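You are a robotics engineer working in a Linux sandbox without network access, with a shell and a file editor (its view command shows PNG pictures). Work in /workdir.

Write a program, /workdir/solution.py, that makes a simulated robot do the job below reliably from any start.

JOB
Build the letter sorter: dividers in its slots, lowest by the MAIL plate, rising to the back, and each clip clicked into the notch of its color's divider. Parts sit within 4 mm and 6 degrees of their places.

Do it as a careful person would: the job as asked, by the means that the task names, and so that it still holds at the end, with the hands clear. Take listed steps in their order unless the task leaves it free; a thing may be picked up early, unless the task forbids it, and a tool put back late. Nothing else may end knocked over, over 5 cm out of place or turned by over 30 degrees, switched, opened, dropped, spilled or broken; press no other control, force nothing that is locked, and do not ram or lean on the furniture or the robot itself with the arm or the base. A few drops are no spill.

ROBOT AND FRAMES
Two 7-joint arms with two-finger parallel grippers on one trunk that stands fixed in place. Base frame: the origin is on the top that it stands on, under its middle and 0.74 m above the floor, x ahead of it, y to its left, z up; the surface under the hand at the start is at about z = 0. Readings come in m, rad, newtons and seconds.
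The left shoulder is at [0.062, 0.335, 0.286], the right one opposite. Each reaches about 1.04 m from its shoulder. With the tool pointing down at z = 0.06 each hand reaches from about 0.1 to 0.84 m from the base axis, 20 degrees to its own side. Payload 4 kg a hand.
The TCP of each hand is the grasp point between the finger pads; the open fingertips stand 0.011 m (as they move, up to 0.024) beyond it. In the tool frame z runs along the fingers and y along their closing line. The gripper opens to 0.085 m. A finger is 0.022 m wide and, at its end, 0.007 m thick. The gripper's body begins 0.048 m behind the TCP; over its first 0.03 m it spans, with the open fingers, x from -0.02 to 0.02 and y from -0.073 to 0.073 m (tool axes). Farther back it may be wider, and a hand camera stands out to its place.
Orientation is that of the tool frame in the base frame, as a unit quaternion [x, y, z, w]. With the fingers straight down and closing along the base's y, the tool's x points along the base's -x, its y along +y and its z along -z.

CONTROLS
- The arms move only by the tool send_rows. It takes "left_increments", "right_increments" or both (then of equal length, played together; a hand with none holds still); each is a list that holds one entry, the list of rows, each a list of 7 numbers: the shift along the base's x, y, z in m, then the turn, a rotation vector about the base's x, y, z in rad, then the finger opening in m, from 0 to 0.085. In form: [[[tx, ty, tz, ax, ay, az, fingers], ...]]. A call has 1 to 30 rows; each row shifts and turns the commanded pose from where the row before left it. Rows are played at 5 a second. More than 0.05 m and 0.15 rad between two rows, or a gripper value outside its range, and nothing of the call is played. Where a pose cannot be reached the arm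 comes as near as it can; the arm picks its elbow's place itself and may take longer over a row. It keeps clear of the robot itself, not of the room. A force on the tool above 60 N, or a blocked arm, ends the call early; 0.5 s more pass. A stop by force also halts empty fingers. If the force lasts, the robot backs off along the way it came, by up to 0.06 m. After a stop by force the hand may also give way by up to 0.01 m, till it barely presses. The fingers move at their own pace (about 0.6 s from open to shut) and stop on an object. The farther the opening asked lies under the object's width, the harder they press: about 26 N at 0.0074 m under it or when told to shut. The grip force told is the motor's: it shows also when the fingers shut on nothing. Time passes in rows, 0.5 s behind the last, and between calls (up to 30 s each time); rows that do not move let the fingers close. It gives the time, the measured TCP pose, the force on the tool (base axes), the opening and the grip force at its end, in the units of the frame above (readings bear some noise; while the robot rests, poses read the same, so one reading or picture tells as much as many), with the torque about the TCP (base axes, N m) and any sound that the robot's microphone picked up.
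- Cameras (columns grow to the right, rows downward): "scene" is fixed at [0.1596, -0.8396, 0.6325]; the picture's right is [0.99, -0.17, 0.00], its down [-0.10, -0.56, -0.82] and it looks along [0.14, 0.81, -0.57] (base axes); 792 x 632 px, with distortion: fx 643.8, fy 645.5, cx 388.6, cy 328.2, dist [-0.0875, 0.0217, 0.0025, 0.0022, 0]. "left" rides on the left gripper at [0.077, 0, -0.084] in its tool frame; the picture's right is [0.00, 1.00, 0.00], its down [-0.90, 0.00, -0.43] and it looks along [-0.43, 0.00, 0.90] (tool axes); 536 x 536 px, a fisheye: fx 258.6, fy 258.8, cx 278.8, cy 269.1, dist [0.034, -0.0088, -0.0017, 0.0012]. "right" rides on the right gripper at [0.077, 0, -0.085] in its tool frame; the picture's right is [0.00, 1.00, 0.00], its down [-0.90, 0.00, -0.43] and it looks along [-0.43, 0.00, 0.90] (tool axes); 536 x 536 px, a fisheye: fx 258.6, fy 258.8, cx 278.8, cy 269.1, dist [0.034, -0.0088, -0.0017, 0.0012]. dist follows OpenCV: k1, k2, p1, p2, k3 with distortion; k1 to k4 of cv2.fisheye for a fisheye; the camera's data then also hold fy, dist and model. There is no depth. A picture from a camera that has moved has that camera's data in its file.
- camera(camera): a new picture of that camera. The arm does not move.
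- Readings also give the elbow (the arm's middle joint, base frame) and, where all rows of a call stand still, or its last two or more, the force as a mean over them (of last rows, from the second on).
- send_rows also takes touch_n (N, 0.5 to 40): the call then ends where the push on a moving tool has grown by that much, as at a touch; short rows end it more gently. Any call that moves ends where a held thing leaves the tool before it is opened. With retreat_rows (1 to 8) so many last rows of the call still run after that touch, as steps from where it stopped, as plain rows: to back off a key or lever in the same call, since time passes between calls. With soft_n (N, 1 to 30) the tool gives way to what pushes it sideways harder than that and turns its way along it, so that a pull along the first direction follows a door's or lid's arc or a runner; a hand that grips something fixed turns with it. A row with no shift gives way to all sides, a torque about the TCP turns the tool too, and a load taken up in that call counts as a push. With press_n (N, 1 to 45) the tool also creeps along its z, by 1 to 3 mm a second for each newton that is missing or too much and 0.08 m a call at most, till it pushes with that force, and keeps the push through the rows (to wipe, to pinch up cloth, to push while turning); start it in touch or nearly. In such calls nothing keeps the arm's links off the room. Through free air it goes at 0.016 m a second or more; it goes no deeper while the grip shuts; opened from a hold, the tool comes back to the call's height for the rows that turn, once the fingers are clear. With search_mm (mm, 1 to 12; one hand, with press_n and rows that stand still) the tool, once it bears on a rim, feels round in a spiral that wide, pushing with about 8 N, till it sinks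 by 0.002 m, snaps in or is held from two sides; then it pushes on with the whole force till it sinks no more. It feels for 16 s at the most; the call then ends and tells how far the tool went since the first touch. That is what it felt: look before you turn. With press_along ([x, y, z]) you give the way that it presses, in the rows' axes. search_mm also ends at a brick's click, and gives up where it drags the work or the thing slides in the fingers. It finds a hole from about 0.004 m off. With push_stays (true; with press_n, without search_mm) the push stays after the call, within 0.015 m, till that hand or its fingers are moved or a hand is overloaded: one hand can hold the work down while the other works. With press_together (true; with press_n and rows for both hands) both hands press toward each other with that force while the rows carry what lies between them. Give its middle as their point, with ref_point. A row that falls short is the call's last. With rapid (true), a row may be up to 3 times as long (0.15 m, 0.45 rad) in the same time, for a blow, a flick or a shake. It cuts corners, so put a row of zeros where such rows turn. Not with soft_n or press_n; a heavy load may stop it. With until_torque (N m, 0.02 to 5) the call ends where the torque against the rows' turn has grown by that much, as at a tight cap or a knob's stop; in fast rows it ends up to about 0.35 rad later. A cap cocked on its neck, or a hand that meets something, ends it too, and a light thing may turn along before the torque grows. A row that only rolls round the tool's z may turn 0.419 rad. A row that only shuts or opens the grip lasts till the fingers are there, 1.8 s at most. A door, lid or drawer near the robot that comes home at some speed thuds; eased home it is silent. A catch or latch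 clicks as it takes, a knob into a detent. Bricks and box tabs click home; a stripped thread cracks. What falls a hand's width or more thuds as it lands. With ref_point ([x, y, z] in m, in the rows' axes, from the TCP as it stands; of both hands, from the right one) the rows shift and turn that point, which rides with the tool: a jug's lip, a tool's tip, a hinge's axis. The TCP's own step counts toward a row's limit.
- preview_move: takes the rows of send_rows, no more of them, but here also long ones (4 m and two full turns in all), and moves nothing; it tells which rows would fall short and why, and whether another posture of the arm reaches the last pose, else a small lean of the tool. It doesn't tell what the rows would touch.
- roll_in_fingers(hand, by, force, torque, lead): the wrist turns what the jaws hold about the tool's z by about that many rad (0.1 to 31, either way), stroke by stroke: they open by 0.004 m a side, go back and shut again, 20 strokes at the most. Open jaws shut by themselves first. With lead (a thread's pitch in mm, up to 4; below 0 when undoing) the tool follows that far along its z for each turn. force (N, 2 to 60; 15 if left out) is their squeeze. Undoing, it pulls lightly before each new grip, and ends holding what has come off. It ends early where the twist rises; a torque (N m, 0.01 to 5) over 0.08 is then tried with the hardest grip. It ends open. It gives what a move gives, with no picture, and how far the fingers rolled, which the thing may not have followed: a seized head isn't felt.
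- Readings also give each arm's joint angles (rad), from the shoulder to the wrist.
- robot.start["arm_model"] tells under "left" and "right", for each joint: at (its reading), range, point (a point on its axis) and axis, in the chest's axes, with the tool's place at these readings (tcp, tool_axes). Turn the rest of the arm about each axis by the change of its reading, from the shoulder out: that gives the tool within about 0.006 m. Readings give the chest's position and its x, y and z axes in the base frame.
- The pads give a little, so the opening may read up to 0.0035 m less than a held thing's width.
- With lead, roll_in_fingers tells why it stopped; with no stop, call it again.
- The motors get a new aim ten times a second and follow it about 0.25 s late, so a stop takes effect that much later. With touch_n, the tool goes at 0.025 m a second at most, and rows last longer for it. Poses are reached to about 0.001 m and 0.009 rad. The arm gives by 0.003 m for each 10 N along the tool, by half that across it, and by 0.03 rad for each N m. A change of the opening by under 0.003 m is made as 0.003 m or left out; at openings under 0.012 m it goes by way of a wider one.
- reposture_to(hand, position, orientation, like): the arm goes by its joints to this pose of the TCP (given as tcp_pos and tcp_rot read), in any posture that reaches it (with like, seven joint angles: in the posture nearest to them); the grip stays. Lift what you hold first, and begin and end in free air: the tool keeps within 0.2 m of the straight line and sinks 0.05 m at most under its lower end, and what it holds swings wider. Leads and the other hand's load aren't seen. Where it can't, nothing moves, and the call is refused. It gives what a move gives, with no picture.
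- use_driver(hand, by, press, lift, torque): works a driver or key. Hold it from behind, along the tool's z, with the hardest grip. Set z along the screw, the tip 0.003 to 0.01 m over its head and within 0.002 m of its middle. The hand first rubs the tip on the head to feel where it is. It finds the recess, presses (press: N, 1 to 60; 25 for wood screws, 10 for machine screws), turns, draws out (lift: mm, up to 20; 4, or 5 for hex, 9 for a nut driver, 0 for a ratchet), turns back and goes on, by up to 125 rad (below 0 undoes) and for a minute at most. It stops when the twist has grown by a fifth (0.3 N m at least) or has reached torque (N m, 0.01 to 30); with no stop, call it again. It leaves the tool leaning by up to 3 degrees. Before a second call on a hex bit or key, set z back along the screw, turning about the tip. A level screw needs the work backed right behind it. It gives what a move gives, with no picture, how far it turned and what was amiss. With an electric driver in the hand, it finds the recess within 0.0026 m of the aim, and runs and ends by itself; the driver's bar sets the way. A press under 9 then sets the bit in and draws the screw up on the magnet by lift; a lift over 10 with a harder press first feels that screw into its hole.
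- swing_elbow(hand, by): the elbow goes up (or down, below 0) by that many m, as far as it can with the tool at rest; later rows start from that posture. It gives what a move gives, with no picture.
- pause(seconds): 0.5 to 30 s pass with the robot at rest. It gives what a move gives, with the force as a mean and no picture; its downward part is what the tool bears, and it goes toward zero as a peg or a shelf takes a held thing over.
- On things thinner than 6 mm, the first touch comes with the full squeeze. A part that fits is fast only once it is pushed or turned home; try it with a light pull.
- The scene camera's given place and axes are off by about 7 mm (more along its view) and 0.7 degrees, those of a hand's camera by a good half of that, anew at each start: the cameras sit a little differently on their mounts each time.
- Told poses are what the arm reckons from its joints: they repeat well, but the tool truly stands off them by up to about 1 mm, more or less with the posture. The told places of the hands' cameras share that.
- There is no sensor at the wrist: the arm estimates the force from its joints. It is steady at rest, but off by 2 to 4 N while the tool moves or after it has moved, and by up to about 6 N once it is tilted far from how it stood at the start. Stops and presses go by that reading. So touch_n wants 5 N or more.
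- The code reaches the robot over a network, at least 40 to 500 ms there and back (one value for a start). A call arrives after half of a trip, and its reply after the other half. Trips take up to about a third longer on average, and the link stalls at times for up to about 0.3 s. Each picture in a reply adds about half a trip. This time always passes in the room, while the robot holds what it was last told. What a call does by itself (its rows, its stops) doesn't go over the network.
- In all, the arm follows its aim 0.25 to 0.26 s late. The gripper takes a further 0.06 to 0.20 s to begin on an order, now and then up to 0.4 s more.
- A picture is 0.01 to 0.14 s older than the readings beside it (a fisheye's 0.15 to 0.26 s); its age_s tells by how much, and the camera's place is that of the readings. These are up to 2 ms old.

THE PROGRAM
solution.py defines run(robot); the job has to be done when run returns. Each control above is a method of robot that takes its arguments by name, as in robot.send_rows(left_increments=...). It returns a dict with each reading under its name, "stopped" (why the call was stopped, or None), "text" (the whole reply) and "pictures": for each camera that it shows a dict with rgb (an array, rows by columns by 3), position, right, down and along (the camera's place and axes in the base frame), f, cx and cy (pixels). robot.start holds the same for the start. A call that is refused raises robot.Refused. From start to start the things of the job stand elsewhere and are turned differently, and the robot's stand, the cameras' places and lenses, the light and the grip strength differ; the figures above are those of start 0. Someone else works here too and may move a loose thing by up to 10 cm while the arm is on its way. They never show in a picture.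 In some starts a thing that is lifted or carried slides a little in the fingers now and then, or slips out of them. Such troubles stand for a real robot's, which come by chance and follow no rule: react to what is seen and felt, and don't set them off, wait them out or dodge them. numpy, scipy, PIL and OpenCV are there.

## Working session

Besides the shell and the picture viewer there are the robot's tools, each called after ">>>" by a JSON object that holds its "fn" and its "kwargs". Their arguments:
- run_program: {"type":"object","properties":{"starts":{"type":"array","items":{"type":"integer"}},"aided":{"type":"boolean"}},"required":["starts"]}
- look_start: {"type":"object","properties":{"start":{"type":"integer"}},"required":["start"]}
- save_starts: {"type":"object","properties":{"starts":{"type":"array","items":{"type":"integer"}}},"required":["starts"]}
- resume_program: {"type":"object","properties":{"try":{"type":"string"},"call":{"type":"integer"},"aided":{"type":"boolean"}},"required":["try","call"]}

Start 0 reads:
t: 0.0
left_tcp_pos: [0.5424, 0.0376, 0.3227]
left_tcp_rot: [0.0, 1.0, 0.0, 0.0]
left_wrist_force: [0.0, 0.0, 0.0]
left_moment: [0.0, 0.0, 0.0]
left_gripper_width: 0.0853
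left_gripper_force: 0.1
left_joint angles: [0.412, 0.656, -0.304, 0.902, 0.183, 1.604, 2.492]
left_elbow: [0.296, 0.233, 0.6203]
right_tcp_pos: [0.449, -0.4319, 0.2852]
right_tcp_rot: [0.0, 1.0, 0.0, 0.0]
right_wrist_force: [0.0, 0.0, 0.0]
right_moment: [0.0, 0.0, 0.0]
right_gripper_width: 0.0853
right_gripper_force: 0.0
right_joint angles: [0.394, 0.309, 0.873, 1.665, -0.244, 1.283, -2.616]
right_elbow: [0.1849, -0.2858, 0.6849]
chest position: [-0.0, 0.0002, 0.2858]
chest axes: [[1.0, -0.0002, 0.0], [0.0002, 1.0, 0.0], [0.0, 0.0, 1.0]]
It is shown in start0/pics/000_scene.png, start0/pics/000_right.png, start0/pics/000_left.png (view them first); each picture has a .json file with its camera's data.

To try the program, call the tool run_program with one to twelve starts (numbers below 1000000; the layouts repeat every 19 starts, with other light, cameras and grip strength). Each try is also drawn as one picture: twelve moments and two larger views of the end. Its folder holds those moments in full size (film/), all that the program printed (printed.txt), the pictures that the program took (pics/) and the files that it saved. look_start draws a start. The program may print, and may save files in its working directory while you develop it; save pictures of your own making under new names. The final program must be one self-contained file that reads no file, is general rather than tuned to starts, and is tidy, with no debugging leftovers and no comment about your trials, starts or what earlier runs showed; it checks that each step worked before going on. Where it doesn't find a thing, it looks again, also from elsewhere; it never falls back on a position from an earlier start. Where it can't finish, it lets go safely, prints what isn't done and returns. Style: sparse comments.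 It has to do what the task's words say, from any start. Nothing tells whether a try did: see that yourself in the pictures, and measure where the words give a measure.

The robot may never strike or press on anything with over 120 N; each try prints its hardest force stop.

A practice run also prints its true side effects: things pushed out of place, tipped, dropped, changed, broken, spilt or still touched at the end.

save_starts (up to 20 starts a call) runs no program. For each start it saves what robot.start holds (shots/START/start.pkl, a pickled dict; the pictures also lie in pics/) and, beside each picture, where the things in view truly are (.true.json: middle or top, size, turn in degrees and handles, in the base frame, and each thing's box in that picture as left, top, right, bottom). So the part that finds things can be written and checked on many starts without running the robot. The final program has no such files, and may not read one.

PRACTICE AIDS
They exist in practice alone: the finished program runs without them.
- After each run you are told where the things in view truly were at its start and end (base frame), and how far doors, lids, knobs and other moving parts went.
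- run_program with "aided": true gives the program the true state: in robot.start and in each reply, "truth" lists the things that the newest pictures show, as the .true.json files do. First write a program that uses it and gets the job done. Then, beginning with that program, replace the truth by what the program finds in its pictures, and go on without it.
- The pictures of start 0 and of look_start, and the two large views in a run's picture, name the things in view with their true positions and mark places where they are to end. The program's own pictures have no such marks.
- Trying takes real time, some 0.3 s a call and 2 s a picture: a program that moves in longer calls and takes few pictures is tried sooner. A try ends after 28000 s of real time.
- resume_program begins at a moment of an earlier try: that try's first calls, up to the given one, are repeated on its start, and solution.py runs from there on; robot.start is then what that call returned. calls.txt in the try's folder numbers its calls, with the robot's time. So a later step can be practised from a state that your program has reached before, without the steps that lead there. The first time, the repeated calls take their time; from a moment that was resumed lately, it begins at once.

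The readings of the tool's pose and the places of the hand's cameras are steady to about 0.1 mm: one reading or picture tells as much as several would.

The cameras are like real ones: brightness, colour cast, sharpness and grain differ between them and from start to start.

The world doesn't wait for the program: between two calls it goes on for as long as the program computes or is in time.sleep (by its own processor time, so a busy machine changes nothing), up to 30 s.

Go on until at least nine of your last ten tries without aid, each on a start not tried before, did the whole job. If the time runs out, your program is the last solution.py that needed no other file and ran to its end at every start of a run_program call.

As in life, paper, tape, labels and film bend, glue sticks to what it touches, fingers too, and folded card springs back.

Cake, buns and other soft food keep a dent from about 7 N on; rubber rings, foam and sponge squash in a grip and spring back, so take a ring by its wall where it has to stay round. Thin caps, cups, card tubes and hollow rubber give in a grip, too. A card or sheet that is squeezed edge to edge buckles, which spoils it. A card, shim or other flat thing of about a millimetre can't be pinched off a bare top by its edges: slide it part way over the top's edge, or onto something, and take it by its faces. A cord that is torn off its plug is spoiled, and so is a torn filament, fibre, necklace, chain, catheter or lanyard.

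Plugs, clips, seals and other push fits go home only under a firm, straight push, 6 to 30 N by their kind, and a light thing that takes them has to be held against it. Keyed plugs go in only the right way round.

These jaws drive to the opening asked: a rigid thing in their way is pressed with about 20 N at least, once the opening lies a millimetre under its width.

```bash
cd /workdir; ls -laR . | head -50; cat start0/pics/*.json; nproc; free -g; python3 -c "import cv2, scipy, numpy; print(cv2.__version__, scipy.__version__, numpy.__version__)"
```

```text
.:
total 16
drwxr-xr-x  4 agent agent 4096 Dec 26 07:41 .
drwxr-xr-x 22 root  root  4096 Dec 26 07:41 ..
drwxr-xr-x  2 agent agent 4096 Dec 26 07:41 pics
drwxr-xr-x  3 agent agent 4096 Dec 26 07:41 start0

./pics:
total 8
drwxr-xr-x 2 agent agent 4096 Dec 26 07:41 .
drwxr-xr-x 4 agent agent 4096 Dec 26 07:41 ..

./start0:
total 12
drwxr-xr-x 3 agent agent 4096 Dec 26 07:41 .
drwxr-xr-x 4 agent agent 4096 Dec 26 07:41 ..
drwxr-xr-x 2 agent agent 4096 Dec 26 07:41 pics

./start0/pics:
total 1480
drwxr-xr-x 2 agent agent   4096 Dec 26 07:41 .
drwxr-xr-x 3 agent agent   4096 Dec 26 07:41 ..
-rw-r--r-- 1 agent agent    271 Jan  1  1970 000_left.json
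-rw-r--r-- 1 agent agent 407290 Jan  1  1970 000_left.png
-rw-r--r-- 1 agent agent    273 Jan  1  1970 000_right.json
-rw-r--r-- 1 agent agent 420865 Jan  1  1970 000_right.png
-rw-r--r-- 1 agent agent    274 Jan  1  1970 000_scene.json
-rw-r--r-- 1 agent agent 662505 Jan  1  1970 000_scene.png
{"position": [0.4657, 0.0378, 0.4077], "right": [0.0016, 1.0, -0.0004], "down": [0.9024, -0.0013, 0.431], "along": [0.431, -0.0011, -0.9024], "f": 258.6, "cx": 278.8, "cy": 269.1, "fy": 258.8, "dist": [0.034, -0.0088, -0.0017, 0.0012], "model": "fisheye", "age_s": 0.199}{"position": [0.3722, -0.431, 0.3701], "right": [0.0016, 1.0, -0.0008], "down": [0.9024, -0.0011, 0.4309], "along": [0.4309, -0.0014, -0.9024], "f": 258.6, "cx": 278.8, "cy": 269.1, "fy": 258.8, "dist": [0.034, -0.0088, -0.0017, 0.0012], "model": "fisheye", "age_s": 0.195}{"position": [0.1596, -0.8396, 0.6325], "right": [0.9854, -0.17, 0.0], "down": [-0.097, -0.5622, -0.8213], "along": [0.1396, 0.8094, -0.5705], "f": 643.8, "cx": 388.6, "cy": 328.2, "fy": 645.5, "dist": [-0.0875, 0.0217, 0.0025, 0.0022, 0], "model": "radial", "age_s": 0.079}2
               total        used        free      shared  buff/cache   available
Mem:               3           0           3           0           0           3
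Swap:              0           0           0
4.12.0 1.16.1 2.3.5
```

View /workdir/start0/pics/000_scene.png

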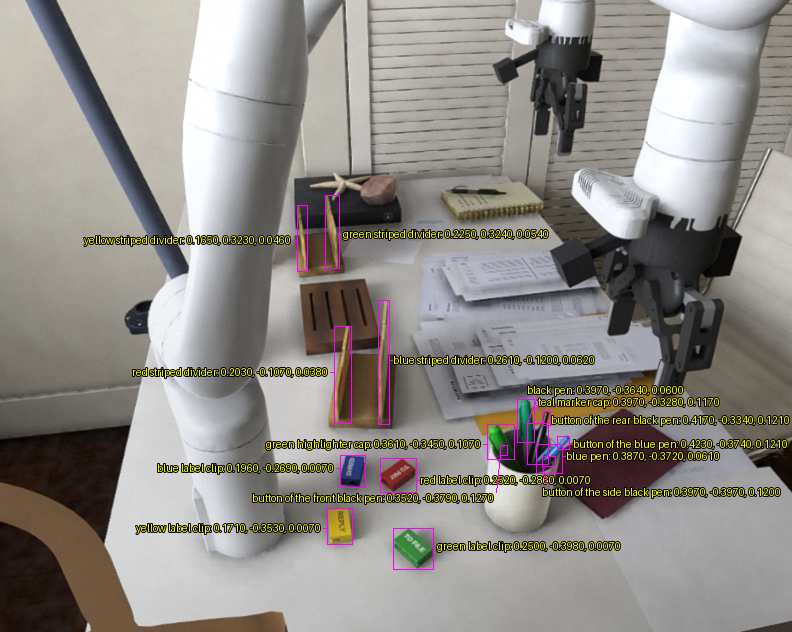

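View /workdir/start0/pics/000_right.png

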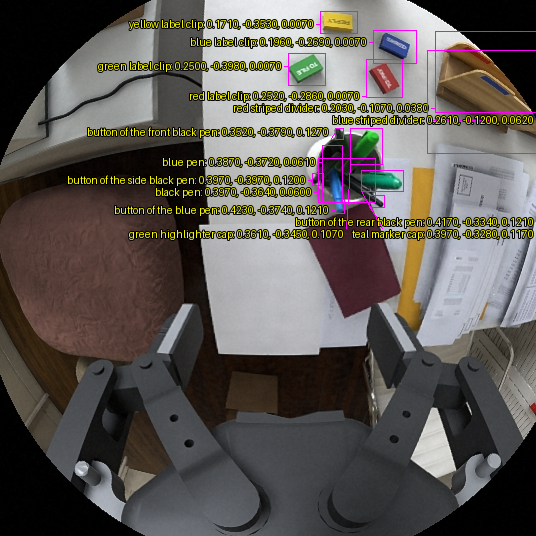

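View /workdir/start0/pics/000_left.png

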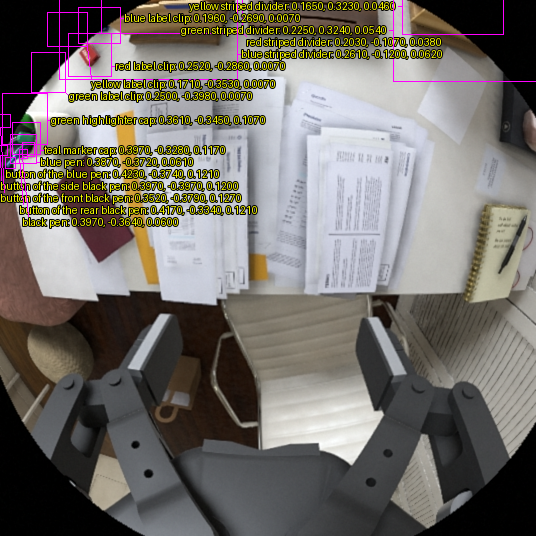

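>>> {"fn": "save_starts", "kwargs": {"starts": [0,1,2,3,4,5,6,7,8,9,10,11,12,13,14,15,16,17,18]}}

```text
shots/0: start.pkl, pics/000_scene.true.json, pics/000_right.true.json, pics/000_left.true.json
shots/1: start.pkl, pics/000_scene.true.json, pics/000_right.true.json, pics/000_left.true.json
shots/2: start.pkl, pics/000_scene.true.json, pics/000_right.true.json, pics/000_left.true.json
shots/3: start.pkl, pics/000_scene.true.json, pics/000_right.true.json, pics/000_left.true.json
shots/4: start.pkl, pics/000_scene.true.json, pics/000_right.true.json, pics/000_left.true.json
shots/5: start.pkl, pics/000_scene.true.json, pics/000_right.true.json, pics/000_left.true.json
shots/6: start.pkl, pics/000_scene.true.json, pics/000_right.true.json, pics/000_left.true.json
shots/7: start.pkl, pics/000_scene.true.json, pics/000_right.true.json, pics/000_left.true.json
shots/8: start.pkl, pics/000_scene.true.json, pics/000_right.true.json, pics/000_left.true.json
shots/9: start.pkl, pics/000_scene.true.json, pics/000_right.true.json, pics/000_left.true.json
shots/10: start.pkl, pics/000_scene.true.json, pics/000_right.true.json, pics/000_left.true.json
shots/11: start.pkl, pics/000_scene.true.json, pics/000_right.true.json, pics/000_left.true.json
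shots/12: start.pkl, pics/000_scene.true.json, pics/000_right.true.json, pics/000_left.true.json
shots/13: start.pkl, pics/000_scene.true.json, pics/000_right.true.json, pics/000_left.true.json
shots/14: start.pkl, pics/000_scene.true.json, pics/000_right.true.json, pics/000_left.true.json
shots/15: start.pkl, pics/000_scene.true.json, pics/000_right.true.json, pics/000_left.true.json
shots/16: start.pkl, pics/000_scene.true.json, pics/000_right.true.json, pics/000_left.true.json
shots/17: start.pkl, pics/000_scene.true.json, pics/000_right.true.json, pics/000_left.true.json
shots/18: start.pkl, pics/000_scene.true.json, pics/000_right.true.json, pics/000_left.true.json
```

```bash
cd /workdir; ls -R shots/0; cat shots/0/pics/000_scene.true.json; echo; python3 -c "
import pickle
s=pickle.load(open('shots/0/start.pkl','rb'))
for k,v in s.items():
    if k=='pictures':
        for c,p in v.items(): print(c,{a:(b if a!='rgb' else b.shape) for a,b in p.items()})
    else: print(k,':',v)
"
```

```text
shots/0:
pics
start.pkl

shots/0/pics:
000_left.json
000_left.png
000_left.true.json
000_right.json
000_right.png
000_right.true.json
000_scene.json
000_scene.png
000_scene.true.json
{"time_s": 0.0, "things": [{"name": "red striped divider", "centre": [0.203, -0.107, 0.038], "size": [0.17, 0.004, 0.065], "yaw": -102.0, "tilt": 0, "foot_top_z": [0.005, 0.07], "box": [334, 326, 351, 423]}, {"name": "yellow striped divider", "centre": [0.165, 0.323, 0.046], "size": [0.17, 0.004, 0.081], "yaw": -89.0, "tilt": 0, "foot_top_z": [0.005, 0.086], "box": [297, 205, 307, 271]}, {"name": "green striped divider", "centre": [0.225, 0.324, 0.054], "size": [0.17, 0.004, 0.097], "yaw": -89.0, "tilt": 0, "foot_top_z": [0.005, 0.102], "box": [325, 195, 339, 268]}, {"name": "blue striped divider",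 "centre": [0.261, -0.12, 0.062], "size": [0.17, 0.004, 0.113], "yaw": -102.0, "tilt": 0, "foot_top_z": [0.005, 0.118], "box": [378, 300, 389, 424]}, {"name": "red label clip", "centre": [0.252, -0.286, 0.007], "size": [0.04, 0.014, 0.025], "yaw": 34.0, "tilt": 90, "foot_top_z": [0.0, 0.014], "box": [380, 458, 416, 492]}, {"name": "yellow label clip", "centre": [0.171, -0.353, 0.007], "size": [0.04, 0.014, 0.025], "yaw": 90.0, "tilt": 90, "foot_top_z": [0.0, 0.014], "box": [327, 508, 352, 544]}, {"name": "green label clip", "centre": [0.25, -0.398, 0.007], "size": [0.04, 0.014, 0.025], "yaw": 123.0, "tilt": 90, "foot_top_z": [0.0, 0.014], "box": [393, 528, 433, 569]}, {"name": "blue label clip", "centre": [0.196, -0.269, 0.007], "size": [0.04, 0.014, 0.025], "yaw": -107.0, "tilt": 90, "foot_top_z": [0.0, 0.014], "box": [340, 455, 365, 487]}, {"name": "button of the blue pen", "centre": [0.423, -0.374, 0.121], "moves": "slides", "axis": [-0.51, 0.02, -0.86], "now": -0.0, "shut_open": [0.0, 0.006], "box": [557, 436, 569, 449]}, {"name": "button of the side black pen", "centre": [0.397, -0.397, 0.12], "moves": "slides", "axis": [-0.28, 0.44, -0.85], "now": -0.0, "shut_open": [0.0, 0.006], "box": [542, 456, 555, 466]}, {"name": "button of the front black pen", "centre": [0.352, -0.379, 0.127], "moves": "slides", "axis": [0.24, 0.35, -0.9], "now": -0.0, "shut_open": [0.0, 0.006], "box": [500, 445, 507, 455]}, {"name": "button of the rear black pen", "centre": [0.417, -0.334, 0.121], "moves": "slides", "axis": [-0.29, -0.42, -0.86], "now": -0.0, "shut_open": [0.0, 0.006], "box": [542, 411, 550, 425]}, {"name": "teal marker cap", "centre": [0.397, -0.328, 0.117], "size": [0.015, 0.013, 0.05], "yaw": -164.0, "tilt": 22, "foot_top_z": [0.091, 0.143], "box": [517, 399, 534, 442]},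 {"name": "green highlighter cap", "centre": [0.361, -0.345, 0.107], "size": [0.016, 0.014, 0.05], "yaw": -163.0, "tilt": 24, "foot_top_z": [0.08, 0.134], "box": [487, 424, 514, 459]}, {"name": "blue pen", "centre": [0.387, -0.372, 0.061], "size": [0.01, 0.01, 0.127], "yaw": 152.0, "tilt": 30, "foot_top_z": [0.003, 0.119], "box": [536, 444, 562, 473]}, {"name": "black pen", "centre": [0.397, -0.364, 0.06], "size": [0.01, 0.01, 0.127], "yaw": 144.0, "tilt": 31, "foot_top_z": [0.003, 0.118], "box": [527, 423, 548, 464]}]}
stopped : None
text : t: 0.0
left_tcp_pos: [0.5424, 0.0376, 0.3227]
left_tcp_rot: [0.0, 1.0, 0.0, 0.0]
left_wrist_force: [0.0, 0.0, 0.0]
left_moment: [0.0, 0.0, 0.0]
left_gripper_width: 0.0853
left_gripper_force: 0.1
left_joint angles: [0.412, 0.656, -0.304, 0.902, 0.183, 1.604, 2.492]
left_elbow: [0.296, 0.233, 0.6203]
right_tcp_pos: [0.449, -0.4319, 0.2852]
right_tcp_rot: [0.0, 1.0, 0.0, 0.0]
right_wrist_force: [0.0, 0.0, 0.0]
right_moment: [0.0, 0.0, 0.0]
right_gripper_width: 0.0853
right_gripper_force: 0.0
right_joint angles: [0.394, 0.309, 0.873, 1.665, -0.244, 1.283, -2.616]
right_elbow: [0.1849, -0.2858, 0.6849]
chest position: [-0.0, 0.0002, 0.2858]
chest axes: [[1.0, -0.0002, 0.0], [0.0002, 1.0, 0.0], [0.0, 0.0, 1.0]]
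t : 0.0
left_tcp_pos : [0.5424, 0.0376, 0.3227]
left_tcp_rot : [0.0, 1.0, 0.0, 0.0]
left_wrist_force : [0.0, 0.0, 0.0]
left_moment : [0.0, 0.0, 0.0]
left_gripper_width : 0.0853
left_gripper_force : 0.1
left_joint angles : [0.412, 0.656, -0.304, 0.902, 0.183, 1.604, 2.492]
left_elbow : [0.296, 0.233, 0.6203]
right_tcp_pos : [0.449, -0.4319, 0.2852]
right_tcp_rot : [0.0, 1.0, 0.0, 0.0]
right_wrist_force : [0.0, 0.0, 0.0]
right_moment : [0.0, 0.0, 0.0]
right_gripper_width : 0.0853
right_gripper_force : 0.0
right_joint angles : [0.394, 0.309, 0.873, 1.665, -0.244, 1.283, -2.616]
right_elbow : [0.1849, -0.2858, 0.6849]
chest position : [-0.0, 0.0002, 0.2858]
chest axes : [[1.0, -0.0002, 0.0], [0.0002, 1.0, 0.0], [0.0, 0.0, 1.0]]
scene {'position': array([ 0.1596, -0.8396,  0.6325]), 'right': array([ 0.9854, -0.17  ,  0.    ]), 'down': array([-0.097 , -0.5622, -0.8213]), 'along': array([ 0.1396,  0.8094, -0.5705]), 'f': 643.8, 'cx': 388.6, 'cy': 328.2, 'fy': 645.5, 'dist': array([-0.0875,  0.0217,  0.0025,  0.0022,  0.    ]), 'model': 'radial', 'age_s': 0.079, 'rgb': (632, 792, 3)}
right {'position': array([ 0.3722, -0.431 ,  0.3701]), 'right': array([ 1.6e-03,  1.0e+00, -8.0e-04]), 'down': array([ 0.9024, -0.0011,  0.4309]), 'along': array([ 0.4309, -0.0014, -0.9024]), 'f': 258.6, 'cx': 278.8, 'cy': 269.1, 'fy': 258.8, 'dist': array([ 0.034 , -0.0088, -0.0017,  0.0012]), 'model': 'fisheye', 'age_s': 0.195, 'rgb': (536, 536, 3)}
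left {'position': array([0.4657, 0.0378, 0.4077]), 'right': array([ 1.6e-03,  1.0e+00, -4.0e-04]), 'down': array([ 0.9024, -0.0013,  0.431 ]), 'along': array([ 0.431 , -0.0011, -0.9024]), 'f': 258.6, 'cx': 278.8, 'cy': 269.1, 'fy': 258.8, 'dist': array([ 0.034 , -0.0088, -0.0017,  0.0012]), 'model': 'fisheye', 'age_s': 0.199, 'rgb': (536, 536, 3)}
arm_model : {'left': {'at': [0.41225, 0.65624, -0.30369, 0.90286, 0.18396, 1.60413, 2.49216], 'range': [[-3.05433, 3.05433], [-2.19911, 2.19911], [-3.05433, 3.05433], [0.03491, 2.53073], [-3.05433, 3.05433], [-2.04204, 2.04204], [-3.05433, 3.05433]], 'point': [[0.06, 0.33, -0.1283], [0.0622, 0.3349, 0.0], [0.1823, 0.2893, 0.1667], [0.2961, 0.2329, 0.3346], [0.4582, 0.102, 0.3427], [0.5424, 0.0378, 0.3463], [0.5424, 0.0377, 0.1788]], 'axis': [[0.0, 0.0, -1.0], [0.4007, 0.9162, 0.0], [0.559, -0.2445, 0.7923], [0.5995, 0.7793, -0.1825], [0.796, -0.6044, 0.0337], [0.6047, 0.7964, 0.0004], [0.0005, 0.0001, -1.0]], 'slides': [False, False, False, False, False, False, False], 'tcp': [0.5425, 0.0377, 0.0368], 'tool_axes': [[-1.0, -0.0001, -0.0005], [-0.0001, 1.0, 0.0001], [0.0005, 0.0001, -1.0]]}, 'right': {'at': [0.39375, 0.3084, 0.87197, 1.66452, -0.24452, 1.28282, -2.6166], 'range': [[-3.05433, 3.05433], [-2.19911, 2.19911], [-3.05433, 3.05433], [0.03491, 2.53073], [-3.05433, 3.05433], [-2.04204, 2.04204], [-3.05433, 3.05433]], 'point': [[0.06, -0.33, -0.1283], [0.0621, -0.335, 0.0], [0.1235, -0.3164, 0.2005], [0.1851, -0.2863, 0.3995], [0.3608, -0.3809, 0.3389], [0.4488, -0.4317, 0.3089], [0.449, -0.4316, 0.1414]], 'axis': [[0.0, 0.0, 1.0], [-0.3837, 0.9235, 0.0], [-0.2802, -0.1164, -0.9528], [0.4269, 0.8739, -0.2323], [-0.8298, 0.4807, 0.2835], [0.5012, 0.8653, -0.0002], [-0.0004, 0.0004, 1.0]], 'slides': [False, False, False, False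, False, False, False], 'tcp': [0.449, -0.4317, -0.0006], 'tool_axes': [[-1.0, 0.0, -0.0004], [0.0, 1.0, -0.0004], [0.0004, -0.0004, -1.0]]}}
```

```bash
cd /workdir; mkdir -p tmp; python3 -c "
import pickle, cv2, numpy as np
ims=[]
for i in range(19):
    s=pickle.load(open(f'shots/{i}/start.pkl','rb'))
    im=s['pictures']['scene']['rgb'][:,:,::-1].copy()
    cv2.putText(im,str(i),(10,40),0,1.3,(0,0,255),3)
    ims.append(im)
    print(i,im.shape,s['pictures']['scene']['position'],s['left_tcp_pos'],s['right_tcp_pos'],s['chest position'] if 'chest position' in s else '')
ims=[cv2.resize(i,(792,632)) for i in ims]
ims.append(ims[0]*0)
for k in range(5):
    g=ims[4*k:4*k+4]
    cv2.imwrite(f'tmp/m{k}.png',np.vstack([np.hstack(g[:2]),np.hstack(g[2:])]))
"
```

```text
0 (632, 792, 3) [ 0.1596 -0.8396  0.6325] [0.5424, 0.0376, 0.3227] [0.449, -0.4319, 0.2852] [-0.0, 0.0002, 0.2858]
1 (632, 792, 3) [0.2223 0.5851 0.8776] [0.3636, 0.0963, 0.3451] [0.4615, -0.2873, 0.2644] [0.0001, 0.0002, 0.2857]
2 (632, 792, 3) [-0.34    0.67    1.1279] [0.4567, 0.2945, 0.2754] [0.4448, -0.1175, 0.3167] [0.0001, 0.0001, 0.2858]
3 (632, 792, 3) [1.0959 0.1955 1.0361] [0.3763, -0.0059, 0.2514] [0.4467, -0.3924, 0.3263] [-0.0001, 0.0001, 0.2858]
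4 (632, 792, 3) [0.8831 0.0315 0.7693] [0.4161, 0.1963, 0.341] [0.4385, -0.1385, 0.2452] [0.0001, 0.0001, 0.2857]
5 (632, 792, 3) [ 0.2239 -0.8254  0.6641] [0.4527, 0.0803, 0.309] [0.4606, -0.437, 0.3088] [0.0002, 0.0001, 0.2857]
6 (632, 792, 3) [0.8774 0.25   0.7882] [0.4348, 0.1479, 0.3245] [0.48, -0.2551, 0.2963] [0.0, 0.0001, 0.2856]
7 (632, 792, 3) [ 0.268  -0.9095  0.823 ] [0.4603, 0.4253, 0.3437] [0.3741, -0.0452, 0.2839] [0.0001, 0.0001, 0.2858]
8 (632, 792, 3) [0.8014 0.0383 0.9534] [0.3737, -0.0433, 0.3385] [0.4274, -0.5444, 0.2944] [-0.0, 0.0001, 0.2858]
9 (632, 792, 3) [ 1.4105 -0.3231  1.3062] [0.5419, 0.0406, 0.3095] [0.4631, -0.2849, 0.3216] [-0.0001, 0.0001, 0.2858]
10 (632, 792, 3) [ 0.8522 -0.6546  0.9553] [0.4343, 0.1527, 0.3495] [0.4237, -0.1795, 0.343] [0.0, -0.0001, 0.2858]
11 (632, 792, 3) [ 0.8787 -0.3511  1.1761] [0.4942, 0.4545, 0.33] [0.3747, -0.0299, 0.2679] [-0.0001, 0.0001, 0.2859]
12 (632, 792, 3) [1.0624 0.5862 1.4926] [0.436, 0.1445, 0.2976] [0.4767, -0.2605, 0.3222] [-0.0, 0.0001, 0.2859]
13 (632, 792, 3) [-0.0647  0.5847  0.8676] [0.4406, 0.3187, 0.2716] [0.439, -0.1368, 0.2873] [0.0001, 0.0001, 0.2858]
14 (632, 792, 3) [1.0115 0.0968 1.1482] [0.4423, 0.1263, 0.3001] [0.4787, -0.4017, 0.2918] [0.0001, -0.0001, 0.2858]
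15 (632, 792, 3) [ 1.0865 -0.5732  1.0391] [0.5386, 0.0744, 0.3274] [0.4654, -0.4896, 0.3496] [-0.0001, 0.0001, 0.2857]
16 (632, 792, 3) [ 0.9063 -0.8426  0.7732] [0.4449, 0.1152, 0.2453] [0.4361, -0.3241, 0.2545] [0.0, 0.0001, 0.286]
17 (632, 792, 3) [ 0.6599 -0.756   0.6633] [0.3721, -0.0593, 0.3413] [0.4349, -0.4416, 0.3235] [0.0002, -0.0001, 0.2857]
18 (632, 792, 3) [0.832  0.1765 0.813 ] [0.434, 0.1522, 0.3267] [0.502, -0.3432, 0.2573] [-0.0, -0.0001, 0.2859]
```

View /workdir/tmp/m0.png

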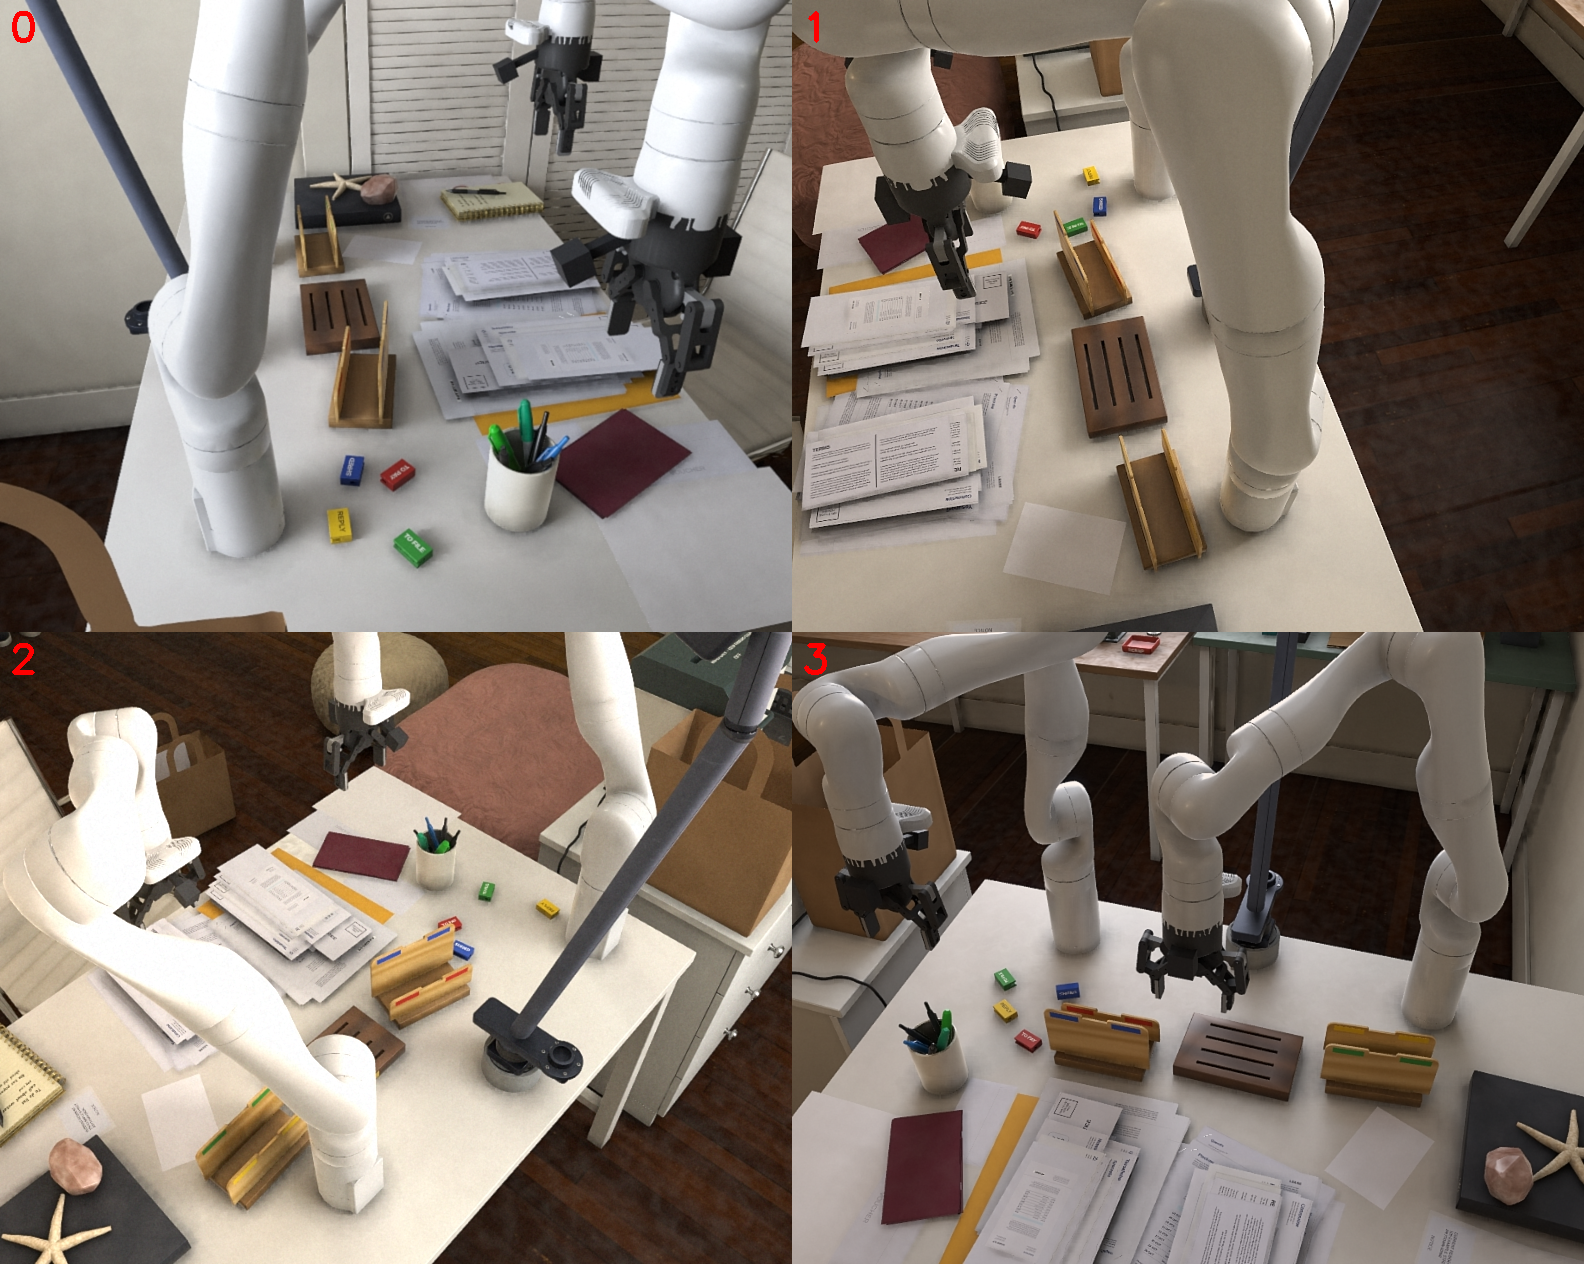

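View /workdir/tmp/m1.png

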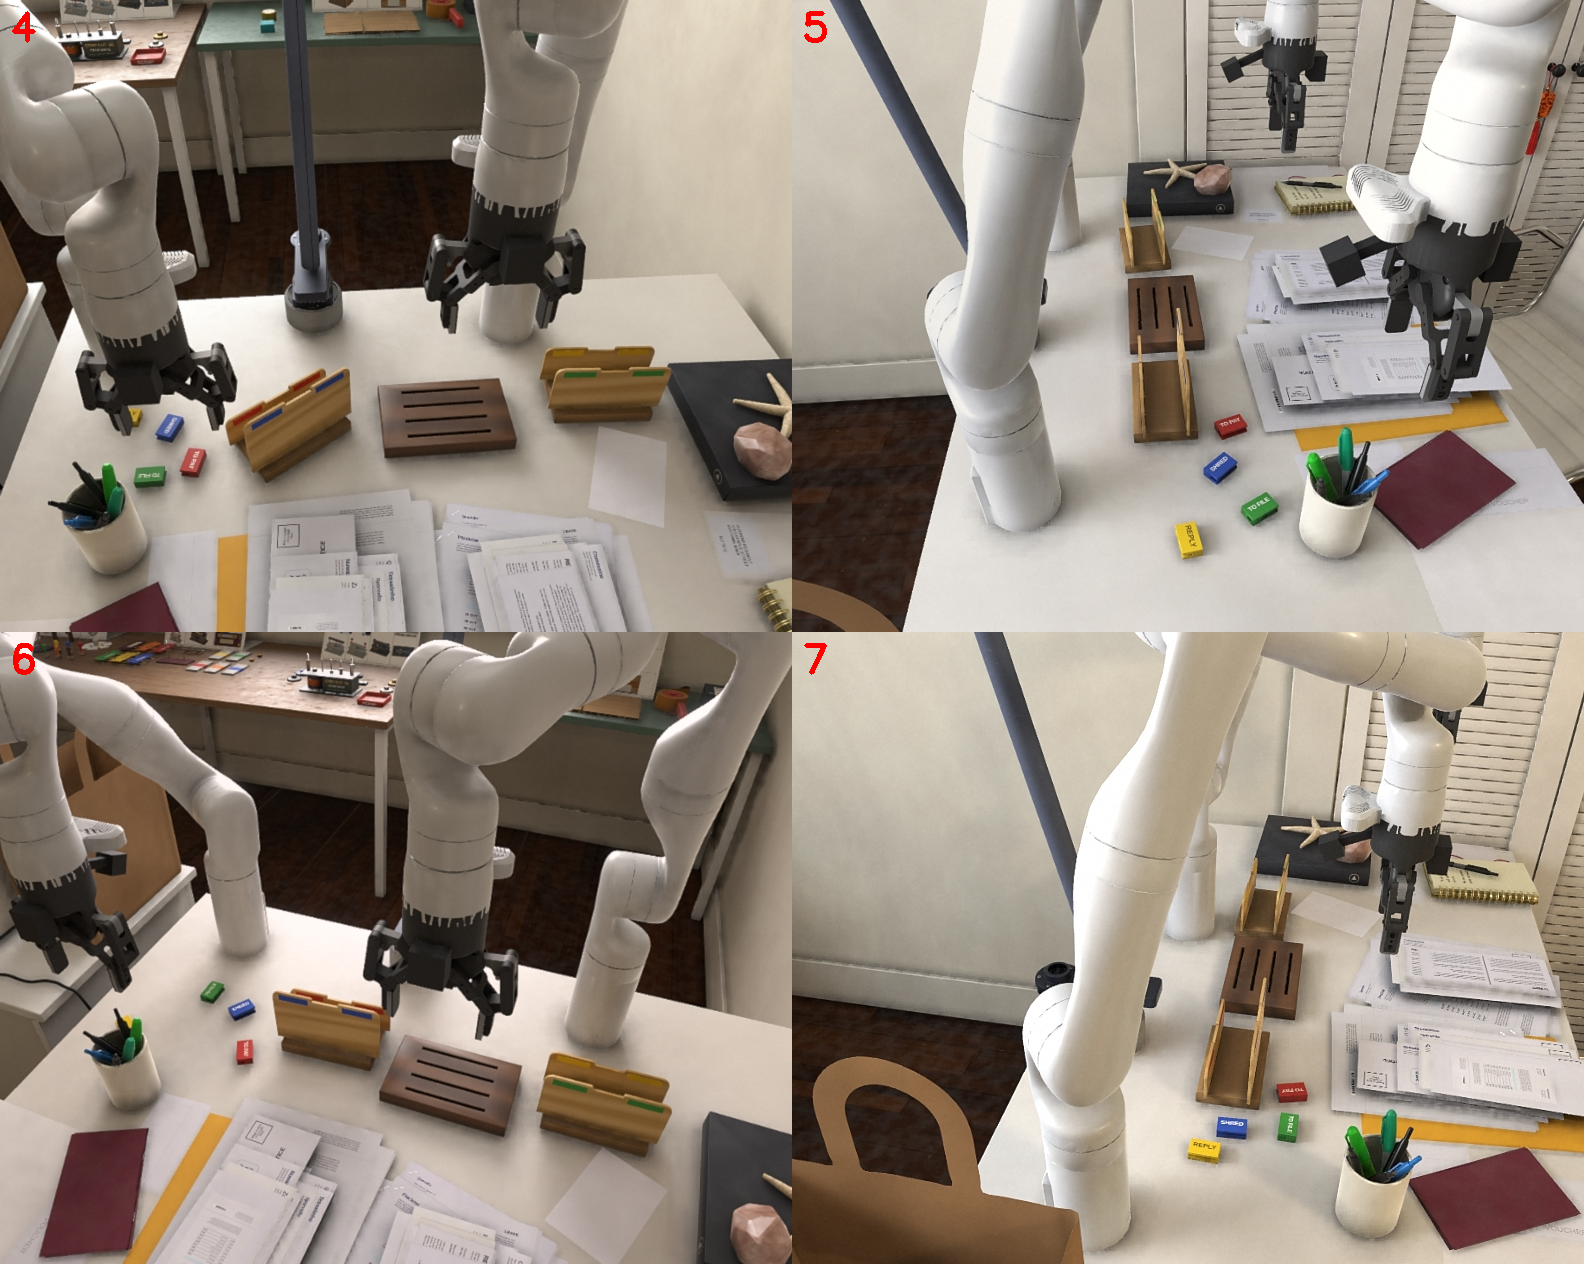

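```bash
cd /workdir; python3 -c "
import json,glob
for i in range(19):
    th={}
    for c in ['scene','left','right']:
        for t in json.load(open(f'shots/{i}/pics/000_{c}.true.json'))['things']: th[t['name']]=t
    print('--',i, [n for n in th if 'divider' not in n and 'clip' not in n and 'pen' not in n and 'cap' not in n])
    for n,t in th.items():
        if 'divider' in n or 'clip' in n or 'sort' in n or 'base' in n: print('  ',n.split()[0][0],n.split()[-1][0],t['centre'],t['size'],t['yaw'],t['tilt'])
"
```

```text
-- 0 []
   r d [0.203, -0.107, 0.038] [0.17, 0.004, 0.065] -102.0 0
   y d [0.165, 0.323, 0.046] [0.17, 0.004, 0.081] -89.0 0
   g d [0.225, 0.324, 0.054] [0.17, 0.004, 0.097] -89.0 0
   b d [0.261, -0.12, 0.062] [0.17, 0.004, 0.113] -102.0 0
   r c [0.252, -0.286, 0.007] [0.04, 0.014, 0.025] 34.0 90
   y c [0.171, -0.353, 0.007] [0.04, 0.014, 0.025] 90.0 90
   g c [0.25, -0.398, 0.007] [0.04, 0.014, 0.025] 123.0 90
   b c [0.196, -0.269, 0.007] [0.04, 0.014, 0.025] -107.0 90
-- 1 []
   r d [0.19, -0.12, 0.038] [0.17, 0.004, 0.065] -79.0 0
   y d [0.161, 0.312, 0.046] [0.17, 0.004, 0.081] -86.0 0
   g d [0.221, 0.317, 0.054] [0.17, 0.004, 0.097] -86.0 0
   b d [0.249, -0.109, 0.062] [0.17, 0.004, 0.113] -79.0 0
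   r c [0.323, -0.258, 0.007] [0.04, 0.014, 0.025] 150.0 90
   y c [0.187, -0.377, 0.007] [0.04, 0.014, 0.025] 96.0 90
   g c [0.236, -0.244, 0.007] [0.04, 0.014, 0.025] -167.0 90
   b c [0.182, -0.288, 0.007] [0.04, 0.014, 0.025] -100.0 90
-- 2 ['folded receipt', 'folded reminder']
   r d [0.181, -0.005, 0.038] [0.17, 0.004, 0.065] -106.0 0
   y d [0.157, 0.392, 0.046] [0.17, 0.004, 0.081] -86.0 0
   g d [0.217, 0.396, 0.054] [0.17, 0.004, 0.097] -86.0 0
   b d [0.239, -0.022, 0.062] [0.17, 0.004, 0.113] -106.0 0
   r c [0.277, -0.174, 0.007] [0.04, 0.014, 0.025] 69.0 90
   y c [0.163, -0.338, 0.007] [0.04, 0.014, 0.025] 173.0 90
   g c [0.281, -0.295, 0.007] [0.04, 0.014, 0.025] 115.0 90
   b c [0.221, -0.141, 0.007] [0.04, 0.014, 0.025] 10.0 90
-- 3 []
   r d [0.281, -0.176, 0.038] [0.17, 0.004, 0.065] -88.0 0
   y d [0.208, 0.255, 0.046] [0.17, 0.004, 0.081] -85.0 0
   g d [0.268, 0.26, 0.054] [0.17, 0.004, 0.097] -85.0 0
   b d [0.34, -0.173, 0.062] [0.17, 0.004, 0.113] -88.0 0
   r c [0.33, -0.308, 0.007] [0.04, 0.014, 0.025] -108.0 90
   y c [0.279, -0.375, 0.007] [0.04, 0.014, 0.025] -121.0 90
   g c [0.207, -0.411, 0.007] [0.04, 0.014, 0.025] 53.0 90
   b c [0.207, -0.286, 0.013] [0.04, 0.014, 0.025] -63.0 0
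-- 4 []
   r d [0.248, -0.053, 0.038] [0.17, 0.004, 0.065] -55.0 0
   y d [0.211, 0.434, 0.046] [0.17, 0.004, 0.081] -94.0 0
   g d [0.271, 0.43, 0.054] [0.17, 0.004, 0.097] -94.0 0
   b d [0.297, -0.018, 0.062] [0.17, 0.004, 0.113] -55.0 0
   r c [0.312, -0.175, 0.007] [0.04, 0.014, 0.025] 168.0 90
   y c [0.221, -0.286, 0.007] [0.04, 0.014, 0.025] -97.0 90
   g c [0.333, -0.232, 0.007] [0.04, 0.014, 0.025] 91.0 90
   b c [0.247, -0.217, 0.007] [0.04, 0.014, 0.025] 160.0 90
-- 5 []
   r d [0.217, -0.17, 0.038] [0.17, 0.004, 0.065] -90.0 0
   y d [0.206, 0.261, 0.046] [0.17, 0.004, 0.081] -86.0 0
   g d [0.266, 0.266, 0.054] [0.17, 0.004, 0.097] -86.0 0
   b d [0.277, -0.17, 0.062] [0.17, 0.004, 0.113] -90.0 0
   r c [0.339, -0.232, 0.007] [0.04, 0.014, 0.025] -162.0 90
   y c [0.263, -0.408, 0.007] [0.04, 0.014, 0.025] 98.0 90
   g c [0.355, -0.372, 0.007] [0.04, 0.014, 0.025] -152.0 90
   b c [0.315, -0.303, 0.007] [0.04, 0.014, 0.025] -140.0 90
-- 6 []
   r d [0.205, -0.066, 0.038] [0.17, 0.004, 0.065] -86.0 0
   y d [0.215, 0.355, 0.046] [0.17, 0.004, 0.081] -90.0 0
   g d [0.275, 0.355, 0.054] [0.17, 0.004, 0.097] -90.0 0
   b d [0.265, -0.062, 0.062] [0.17, 0.004, 0.113] -86.0 0
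   r c [0.312, -0.186, 0.007] [0.04, 0.014, 0.025] -151.0 90
   y c [0.334, -0.399, 0.007] [0.04, 0.014, 0.025] 60.0 90
   g c [0.21, -0.309, 0.007] [0.04, 0.014, 0.025] 0.0 90
   b c [0.23, -0.238, 0.007] [0.04, 0.014, 0.025] -35.0 90
-- 7 ['bank notice envelope']
   r d [0.163, -0.037, 0.038] [0.17, 0.004, 0.065] -90.0 0
   y d [0.163, 0.393, 0.046] [0.17, 0.004, 0.081] -92.0 0
   g d [0.222, 0.391, 0.054] [0.17, 0.004, 0.097] -92.0 0
   b d [0.223, -0.037, 0.062] [0.17, 0.004, 0.113] -90.0 0
   r c [0.28, -0.073, 0.007] [0.04, 0.014, 0.025] 16.0 90
   y c [0.176, -0.203, 0.007] [0.04, 0.014, 0.025] 178.0 90
   g c [0.28, -0.141, 0.007] [0.04, 0.014, 0.025] 89.0 90
   b c [0.206, -0.156, 0.007] [0.04, 0.014, 0.025] -176.0 90
-- 8 []
   r d [0.198, -0.172, 0.038] [0.17, 0.004, 0.065] -72.0 0
   y d [0.162, 0.262, 0.046] [0.17, 0.004, 0.081] -87.0 0
   g d [0.222, 0.266, 0.054] [0.17, 0.004, 0.097] -87.0 0
   b d [0.255, -0.154, 0.062] [0.17, 0.004, 0.113] -72.0 0
   r c [0.275, -0.352, 0.007] [0.04, 0.014, 0.025] -162.0 90
   y c [0.209, -0.486, 0.007] [0.04, 0.014, 0.025] 175.0 90
   g c [0.26, -0.43, 0.007] [0.04, 0.014, 0.025] 63.0 90
   b c [0.175, -0.294, 0.007] [0.04, 0.014, 0.025] -92.0 90
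-- 9 []
   r d [0.264, -0.111, 0.038] [0.17, 0.004, 0.065] -85.0 0
   y d [0.215, 0.305, 0.046] [0.17, 0.004, 0.081] -90.0 0
   g d [0.275, 0.305, 0.054] [0.17, 0.004, 0.097] -90.0 0
   b d [0.324, -0.105, 0.062] [0.17, 0.004, 0.113] -85.0 0
   r c [0.351, -0.299, 0.007] [0.04, 0.014, 0.025] 33.0 90
   y c [0.287, -0.262, 0.013] [0.04, 0.014, 0.025] -107.0 0
   g c [0.251, -0.326, 0.007] [0.04, 0.014, 0.025] -11.0 90
   b c [0.226, -0.27, 0.013] [0.04, 0.014, 0.025] -100.0 0
-- 10 []
   r d [0.236, -0.073, 0.038] [0.17, 0.004, 0.065] -69.0 0
   y d [0.212, 0.35, 0.046] [0.17, 0.004, 0.081] -91.0 0
   g d [0.272, 0.349, 0.054] [0.17, 0.004, 0.097] -91.0 0
   b d [0.292, -0.051, 0.062] [0.17, 0.004, 0.113] -69.0 0
   r c [0.319, -0.2, 0.007] [0.04, 0.014, 0.025] -42.0 90
   y c [0.295, -0.298, 0.007] [0.04, 0.014, 0.025] -36.0 90
   g c [0.224, -0.331, 0.007] [0.04, 0.014, 0.025] 79.0 90
   b c [0.223, -0.211, 0.007] [0.04, 0.014, 0.025] 29.0 90
-- 11 ['bank notice envelope', 'stapled course notes', 'stapled loan statement']
   r d [0.162, -0.039, 0.038] [0.17, 0.004, 0.065] -87.0 0
   y d [0.156, 0.444, 0.046] [0.17, 0.004, 0.081] -88.0 0
   g d [0.216, 0.447, 0.054] [0.17, 0.004, 0.097] -88.0 0
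   b d [0.222, -0.036, 0.062] [0.17, 0.004, 0.113] -87.0 0
   r c [0.287, -0.024, 0.007] [0.04, 0.014, 0.025] -26.0 90
   y c [0.175, -0.325, 0.007] [0.04, 0.014, 0.025] 59.0 90
   g c [0.226, -0.16, 0.007] [0.04, 0.014, 0.025] -129.0 90
   b c [0.277, -0.15, 0.013] [0.04, 0.014, 0.025] -108.0 0
-- 12 []
   r d [0.258, -0.086, 0.038] [0.17, 0.004, 0.065] -95.0 0
   y d [0.211, 0.383, 0.046] [0.17, 0.004, 0.081] -90.0 0
   g d [0.271, 0.382, 0.054] [0.17, 0.004, 0.097] -90.0 0
   b d [0.317, -0.091, 0.062] [0.17, 0.004, 0.113] -95.0 0
   r c [0.324, -0.279, 0.007] [0.04, 0.014, 0.025] 120.0 90
   y c [0.275, -0.293, 0.013] [0.04, 0.014, 0.025] -95.0 0
   g c [0.212, -0.353, 0.007] [0.04, 0.014, 0.025] 162.0 90
   b c [0.267, -0.22, 0.013] [0.04, 0.014, 0.025] -86.0 0
-- 13 []
   r d [0.225, -0.005, 0.038] [0.17, 0.004, 0.065] -91.0 0
   y d [0.205, 0.404, 0.046] [0.17, 0.004, 0.081] -91.0 0
   g d [0.265, 0.402, 0.054] [0.17, 0.004, 0.097] -91.0 0
   b d [0.285, -0.006, 0.062] [0.17, 0.004, 0.113] -91.0 0
   r c [0.344, -0.14, 0.007] [0.04, 0.014, 0.025] -134.0 90
   y c [0.212, -0.345, 0.007] [0.04, 0.014, 0.025] -111.0 90
   g c [0.284, -0.226, 0.007] [0.04, 0.014, 0.025] 92.0 90
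   b c [0.26, -0.141, 0.007] [0.04, 0.014, 0.025] -137.0 90
-- 14 []
   r d [0.215, -0.175, 0.038] [0.17, 0.004, 0.065] -90.0 0
   y d [0.21, 0.277, 0.046] [0.17, 0.004, 0.081] -88.0 0
   g d [0.27, 0.279, 0.054] [0.17, 0.004, 0.097] -88.0 0
   b d [0.275, -0.175, 0.062] [0.17, 0.004, 0.113] -90.0 0
   r c [0.334, -0.134, 0.007] [0.04, 0.014, 0.025] 62.0 90
   y c [0.251, -0.415, 0.007] [0.04, 0.014, 0.025] 21.0 90
   g c [0.351, -0.297, 0.007] [0.04, 0.014, 0.025] -26.0 90
   b c [0.249, -0.324, 0.007] [0.04, 0.014, 0.025] 153.0 90
-- 15 []
   r d [0.221, -0.172, 0.038] [0.17, 0.004, 0.065] -90.0 0
   y d [0.215, 0.255, 0.046] [0.17, 0.004, 0.081] -90.0 0
   g d [0.275, 0.255, 0.054] [0.17, 0.004, 0.097] -90.0 0
   b d [0.281, -0.172, 0.062] [0.17, 0.004, 0.113] -90.0 0
   r c [0.341, -0.259, 0.007] [0.04, 0.014, 0.025] 160.0 90
   y c [0.219, -0.365, 0.007] [0.04, 0.014, 0.025] 69.0 90
   g c [0.282, -0.34, 0.007] [0.04, 0.014, 0.025] 92.0 90
   b c [0.216, -0.305, 0.007] [0.04, 0.014, 0.025] -28.0 90
-- 16 []
   r d [0.274, -0.116, 0.038] [0.17, 0.004, 0.065] -97.0 0
   y d [0.213, 0.339, 0.046] [0.17, 0.004, 0.081] -90.0 0
   g d [0.273, 0.339, 0.054] [0.17, 0.004, 0.097] -90.0 0
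   b d [0.334, -0.123, 0.062] [0.17, 0.004, 0.113] -97.0 0
   r c [0.28, -0.249, 0.007] [0.04, 0.014, 0.025] -50.0 90
   y c [0.215, -0.372, 0.007] [0.04, 0.014, 0.025] 133.0 90
   g c [0.323, -0.319, 0.007] [0.04, 0.014, 0.025] 96.0 90
   b c [0.206, -0.203, 0.007] [0.04, 0.014, 0.025] -50.0 90
-- 17 []
   r d [0.286, -0.182, 0.038] [0.17, 0.004, 0.065] -88.0 0
   y d [0.206, 0.268, 0.046] [0.17, 0.004, 0.081] -94.0 0
   g d [0.266, 0.263, 0.054] [0.17, 0.004, 0.097] -94.0 0
   b d [0.346, -0.18, 0.062] [0.17, 0.004, 0.113] -88.0 0
   r c [0.361, -0.401, 0.007] [0.04, 0.014, 0.025] 91.0 90
   y c [0.307, -0.396, 0.013] [0.04, 0.014, 0.025] -98.0 0
   g c [0.361, -0.488, 0.007] [0.04, 0.014, 0.025] 34.0 90
   b c [0.314, -0.324, 0.013] [0.04, 0.014, 0.025] -114.0 0
-- 18 []
   r d [0.218, -0.12, 0.038] [0.17, 0.004, 0.065] -77.0 0
   y d [0.206, 0.295, 0.046] [0.17, 0.004, 0.081] -84.0 0
   g d [0.265, 0.301, 0.054] [0.17, 0.004, 0.097] -84.0 0
   b d [0.277, -0.106, 0.062] [0.17, 0.004, 0.113] -77.0 0
   r c [0.343, -0.149, 0.007] [0.04, 0.014, 0.025] 97.0 90
   y c [0.216, -0.372, 0.013] [0.04, 0.014, 0.025] -107.0 0
   g c [0.294, -0.34, 0.007] [0.04, 0.014, 0.025] -31.0 90
   b c [0.285, -0.245, 0.007] [0.04, 0.014, 0.025] -171.0 90
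```

>>> {"fn": "look_start", "kwargs": {"start": 9}}

```text
t: 0.0
left_tcp_pos: [0.5419, 0.0406, 0.3095]
left_tcp_rot: [0.001, 1.0, 0.0, 0.0]
left_wrist_force: [0.0, 0.0, 0.0]
left_moment: [0.0, 0.0, 0.0]
left_gripper_width: 0.0851
left_gripper_force: 0.0
left_joint angles: [0.37, 0.66, -0.38, 0.953, 0.23, 1.564, 2.464]
left_elbow: [0.301, 0.2429, 0.6199]
right_tcp_pos: [0.4631, -0.2849, 0.3216]
right_tcp_rot: [0.0, 1.0, 0.0, 0.0]
right_wrist_force: [0.0, 0.0, 0.0]
right_moment: [0.0, 0.0, 0.0]
right_gripper_width: 0.0851
right_gripper_force: 0.1
right_joint angles: [-0.724, 0.597, -1.433, 1.515, 0.592, 1.539, 2.442]
right_elbow: [0.226, -0.4919, 0.6371]
chest position: [-0.0001, 0.0001, 0.2858]
chest axes: [[1.0, -0.0002, 0.0], [0.0002, 1.0, 0.0], [0.0, 0.0, 1.0]]
pictures: runs/002_start9/pics/000_scene.png, runs/002_start9/pics/000_right.png, runs/002_start9/pics/000_left.png
```

```bash
cd /workdir; python3 -c "
import pickle, cv2, numpy as np
def crop(i,c,x0,y0,x1,y1,s):
    st=pickle.load(open(f'shots/{i}/start.pkl','rb'))
    im=st['pictures'][c]['rgb'][:,:,::-1]
    return cv2.resize(im[y0:y1,x0:x1],None,fx=s,fy=s,interpolation=cv2.INTER_CUBIC)
a=crop(4,'scene',100,330,400,500,4); b=crop(4,'scene',380,330,680,500,4)
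cv2.imwrite('tmp/a.png',np.vstack([a,b]))
"
```

```text
(no output)
```

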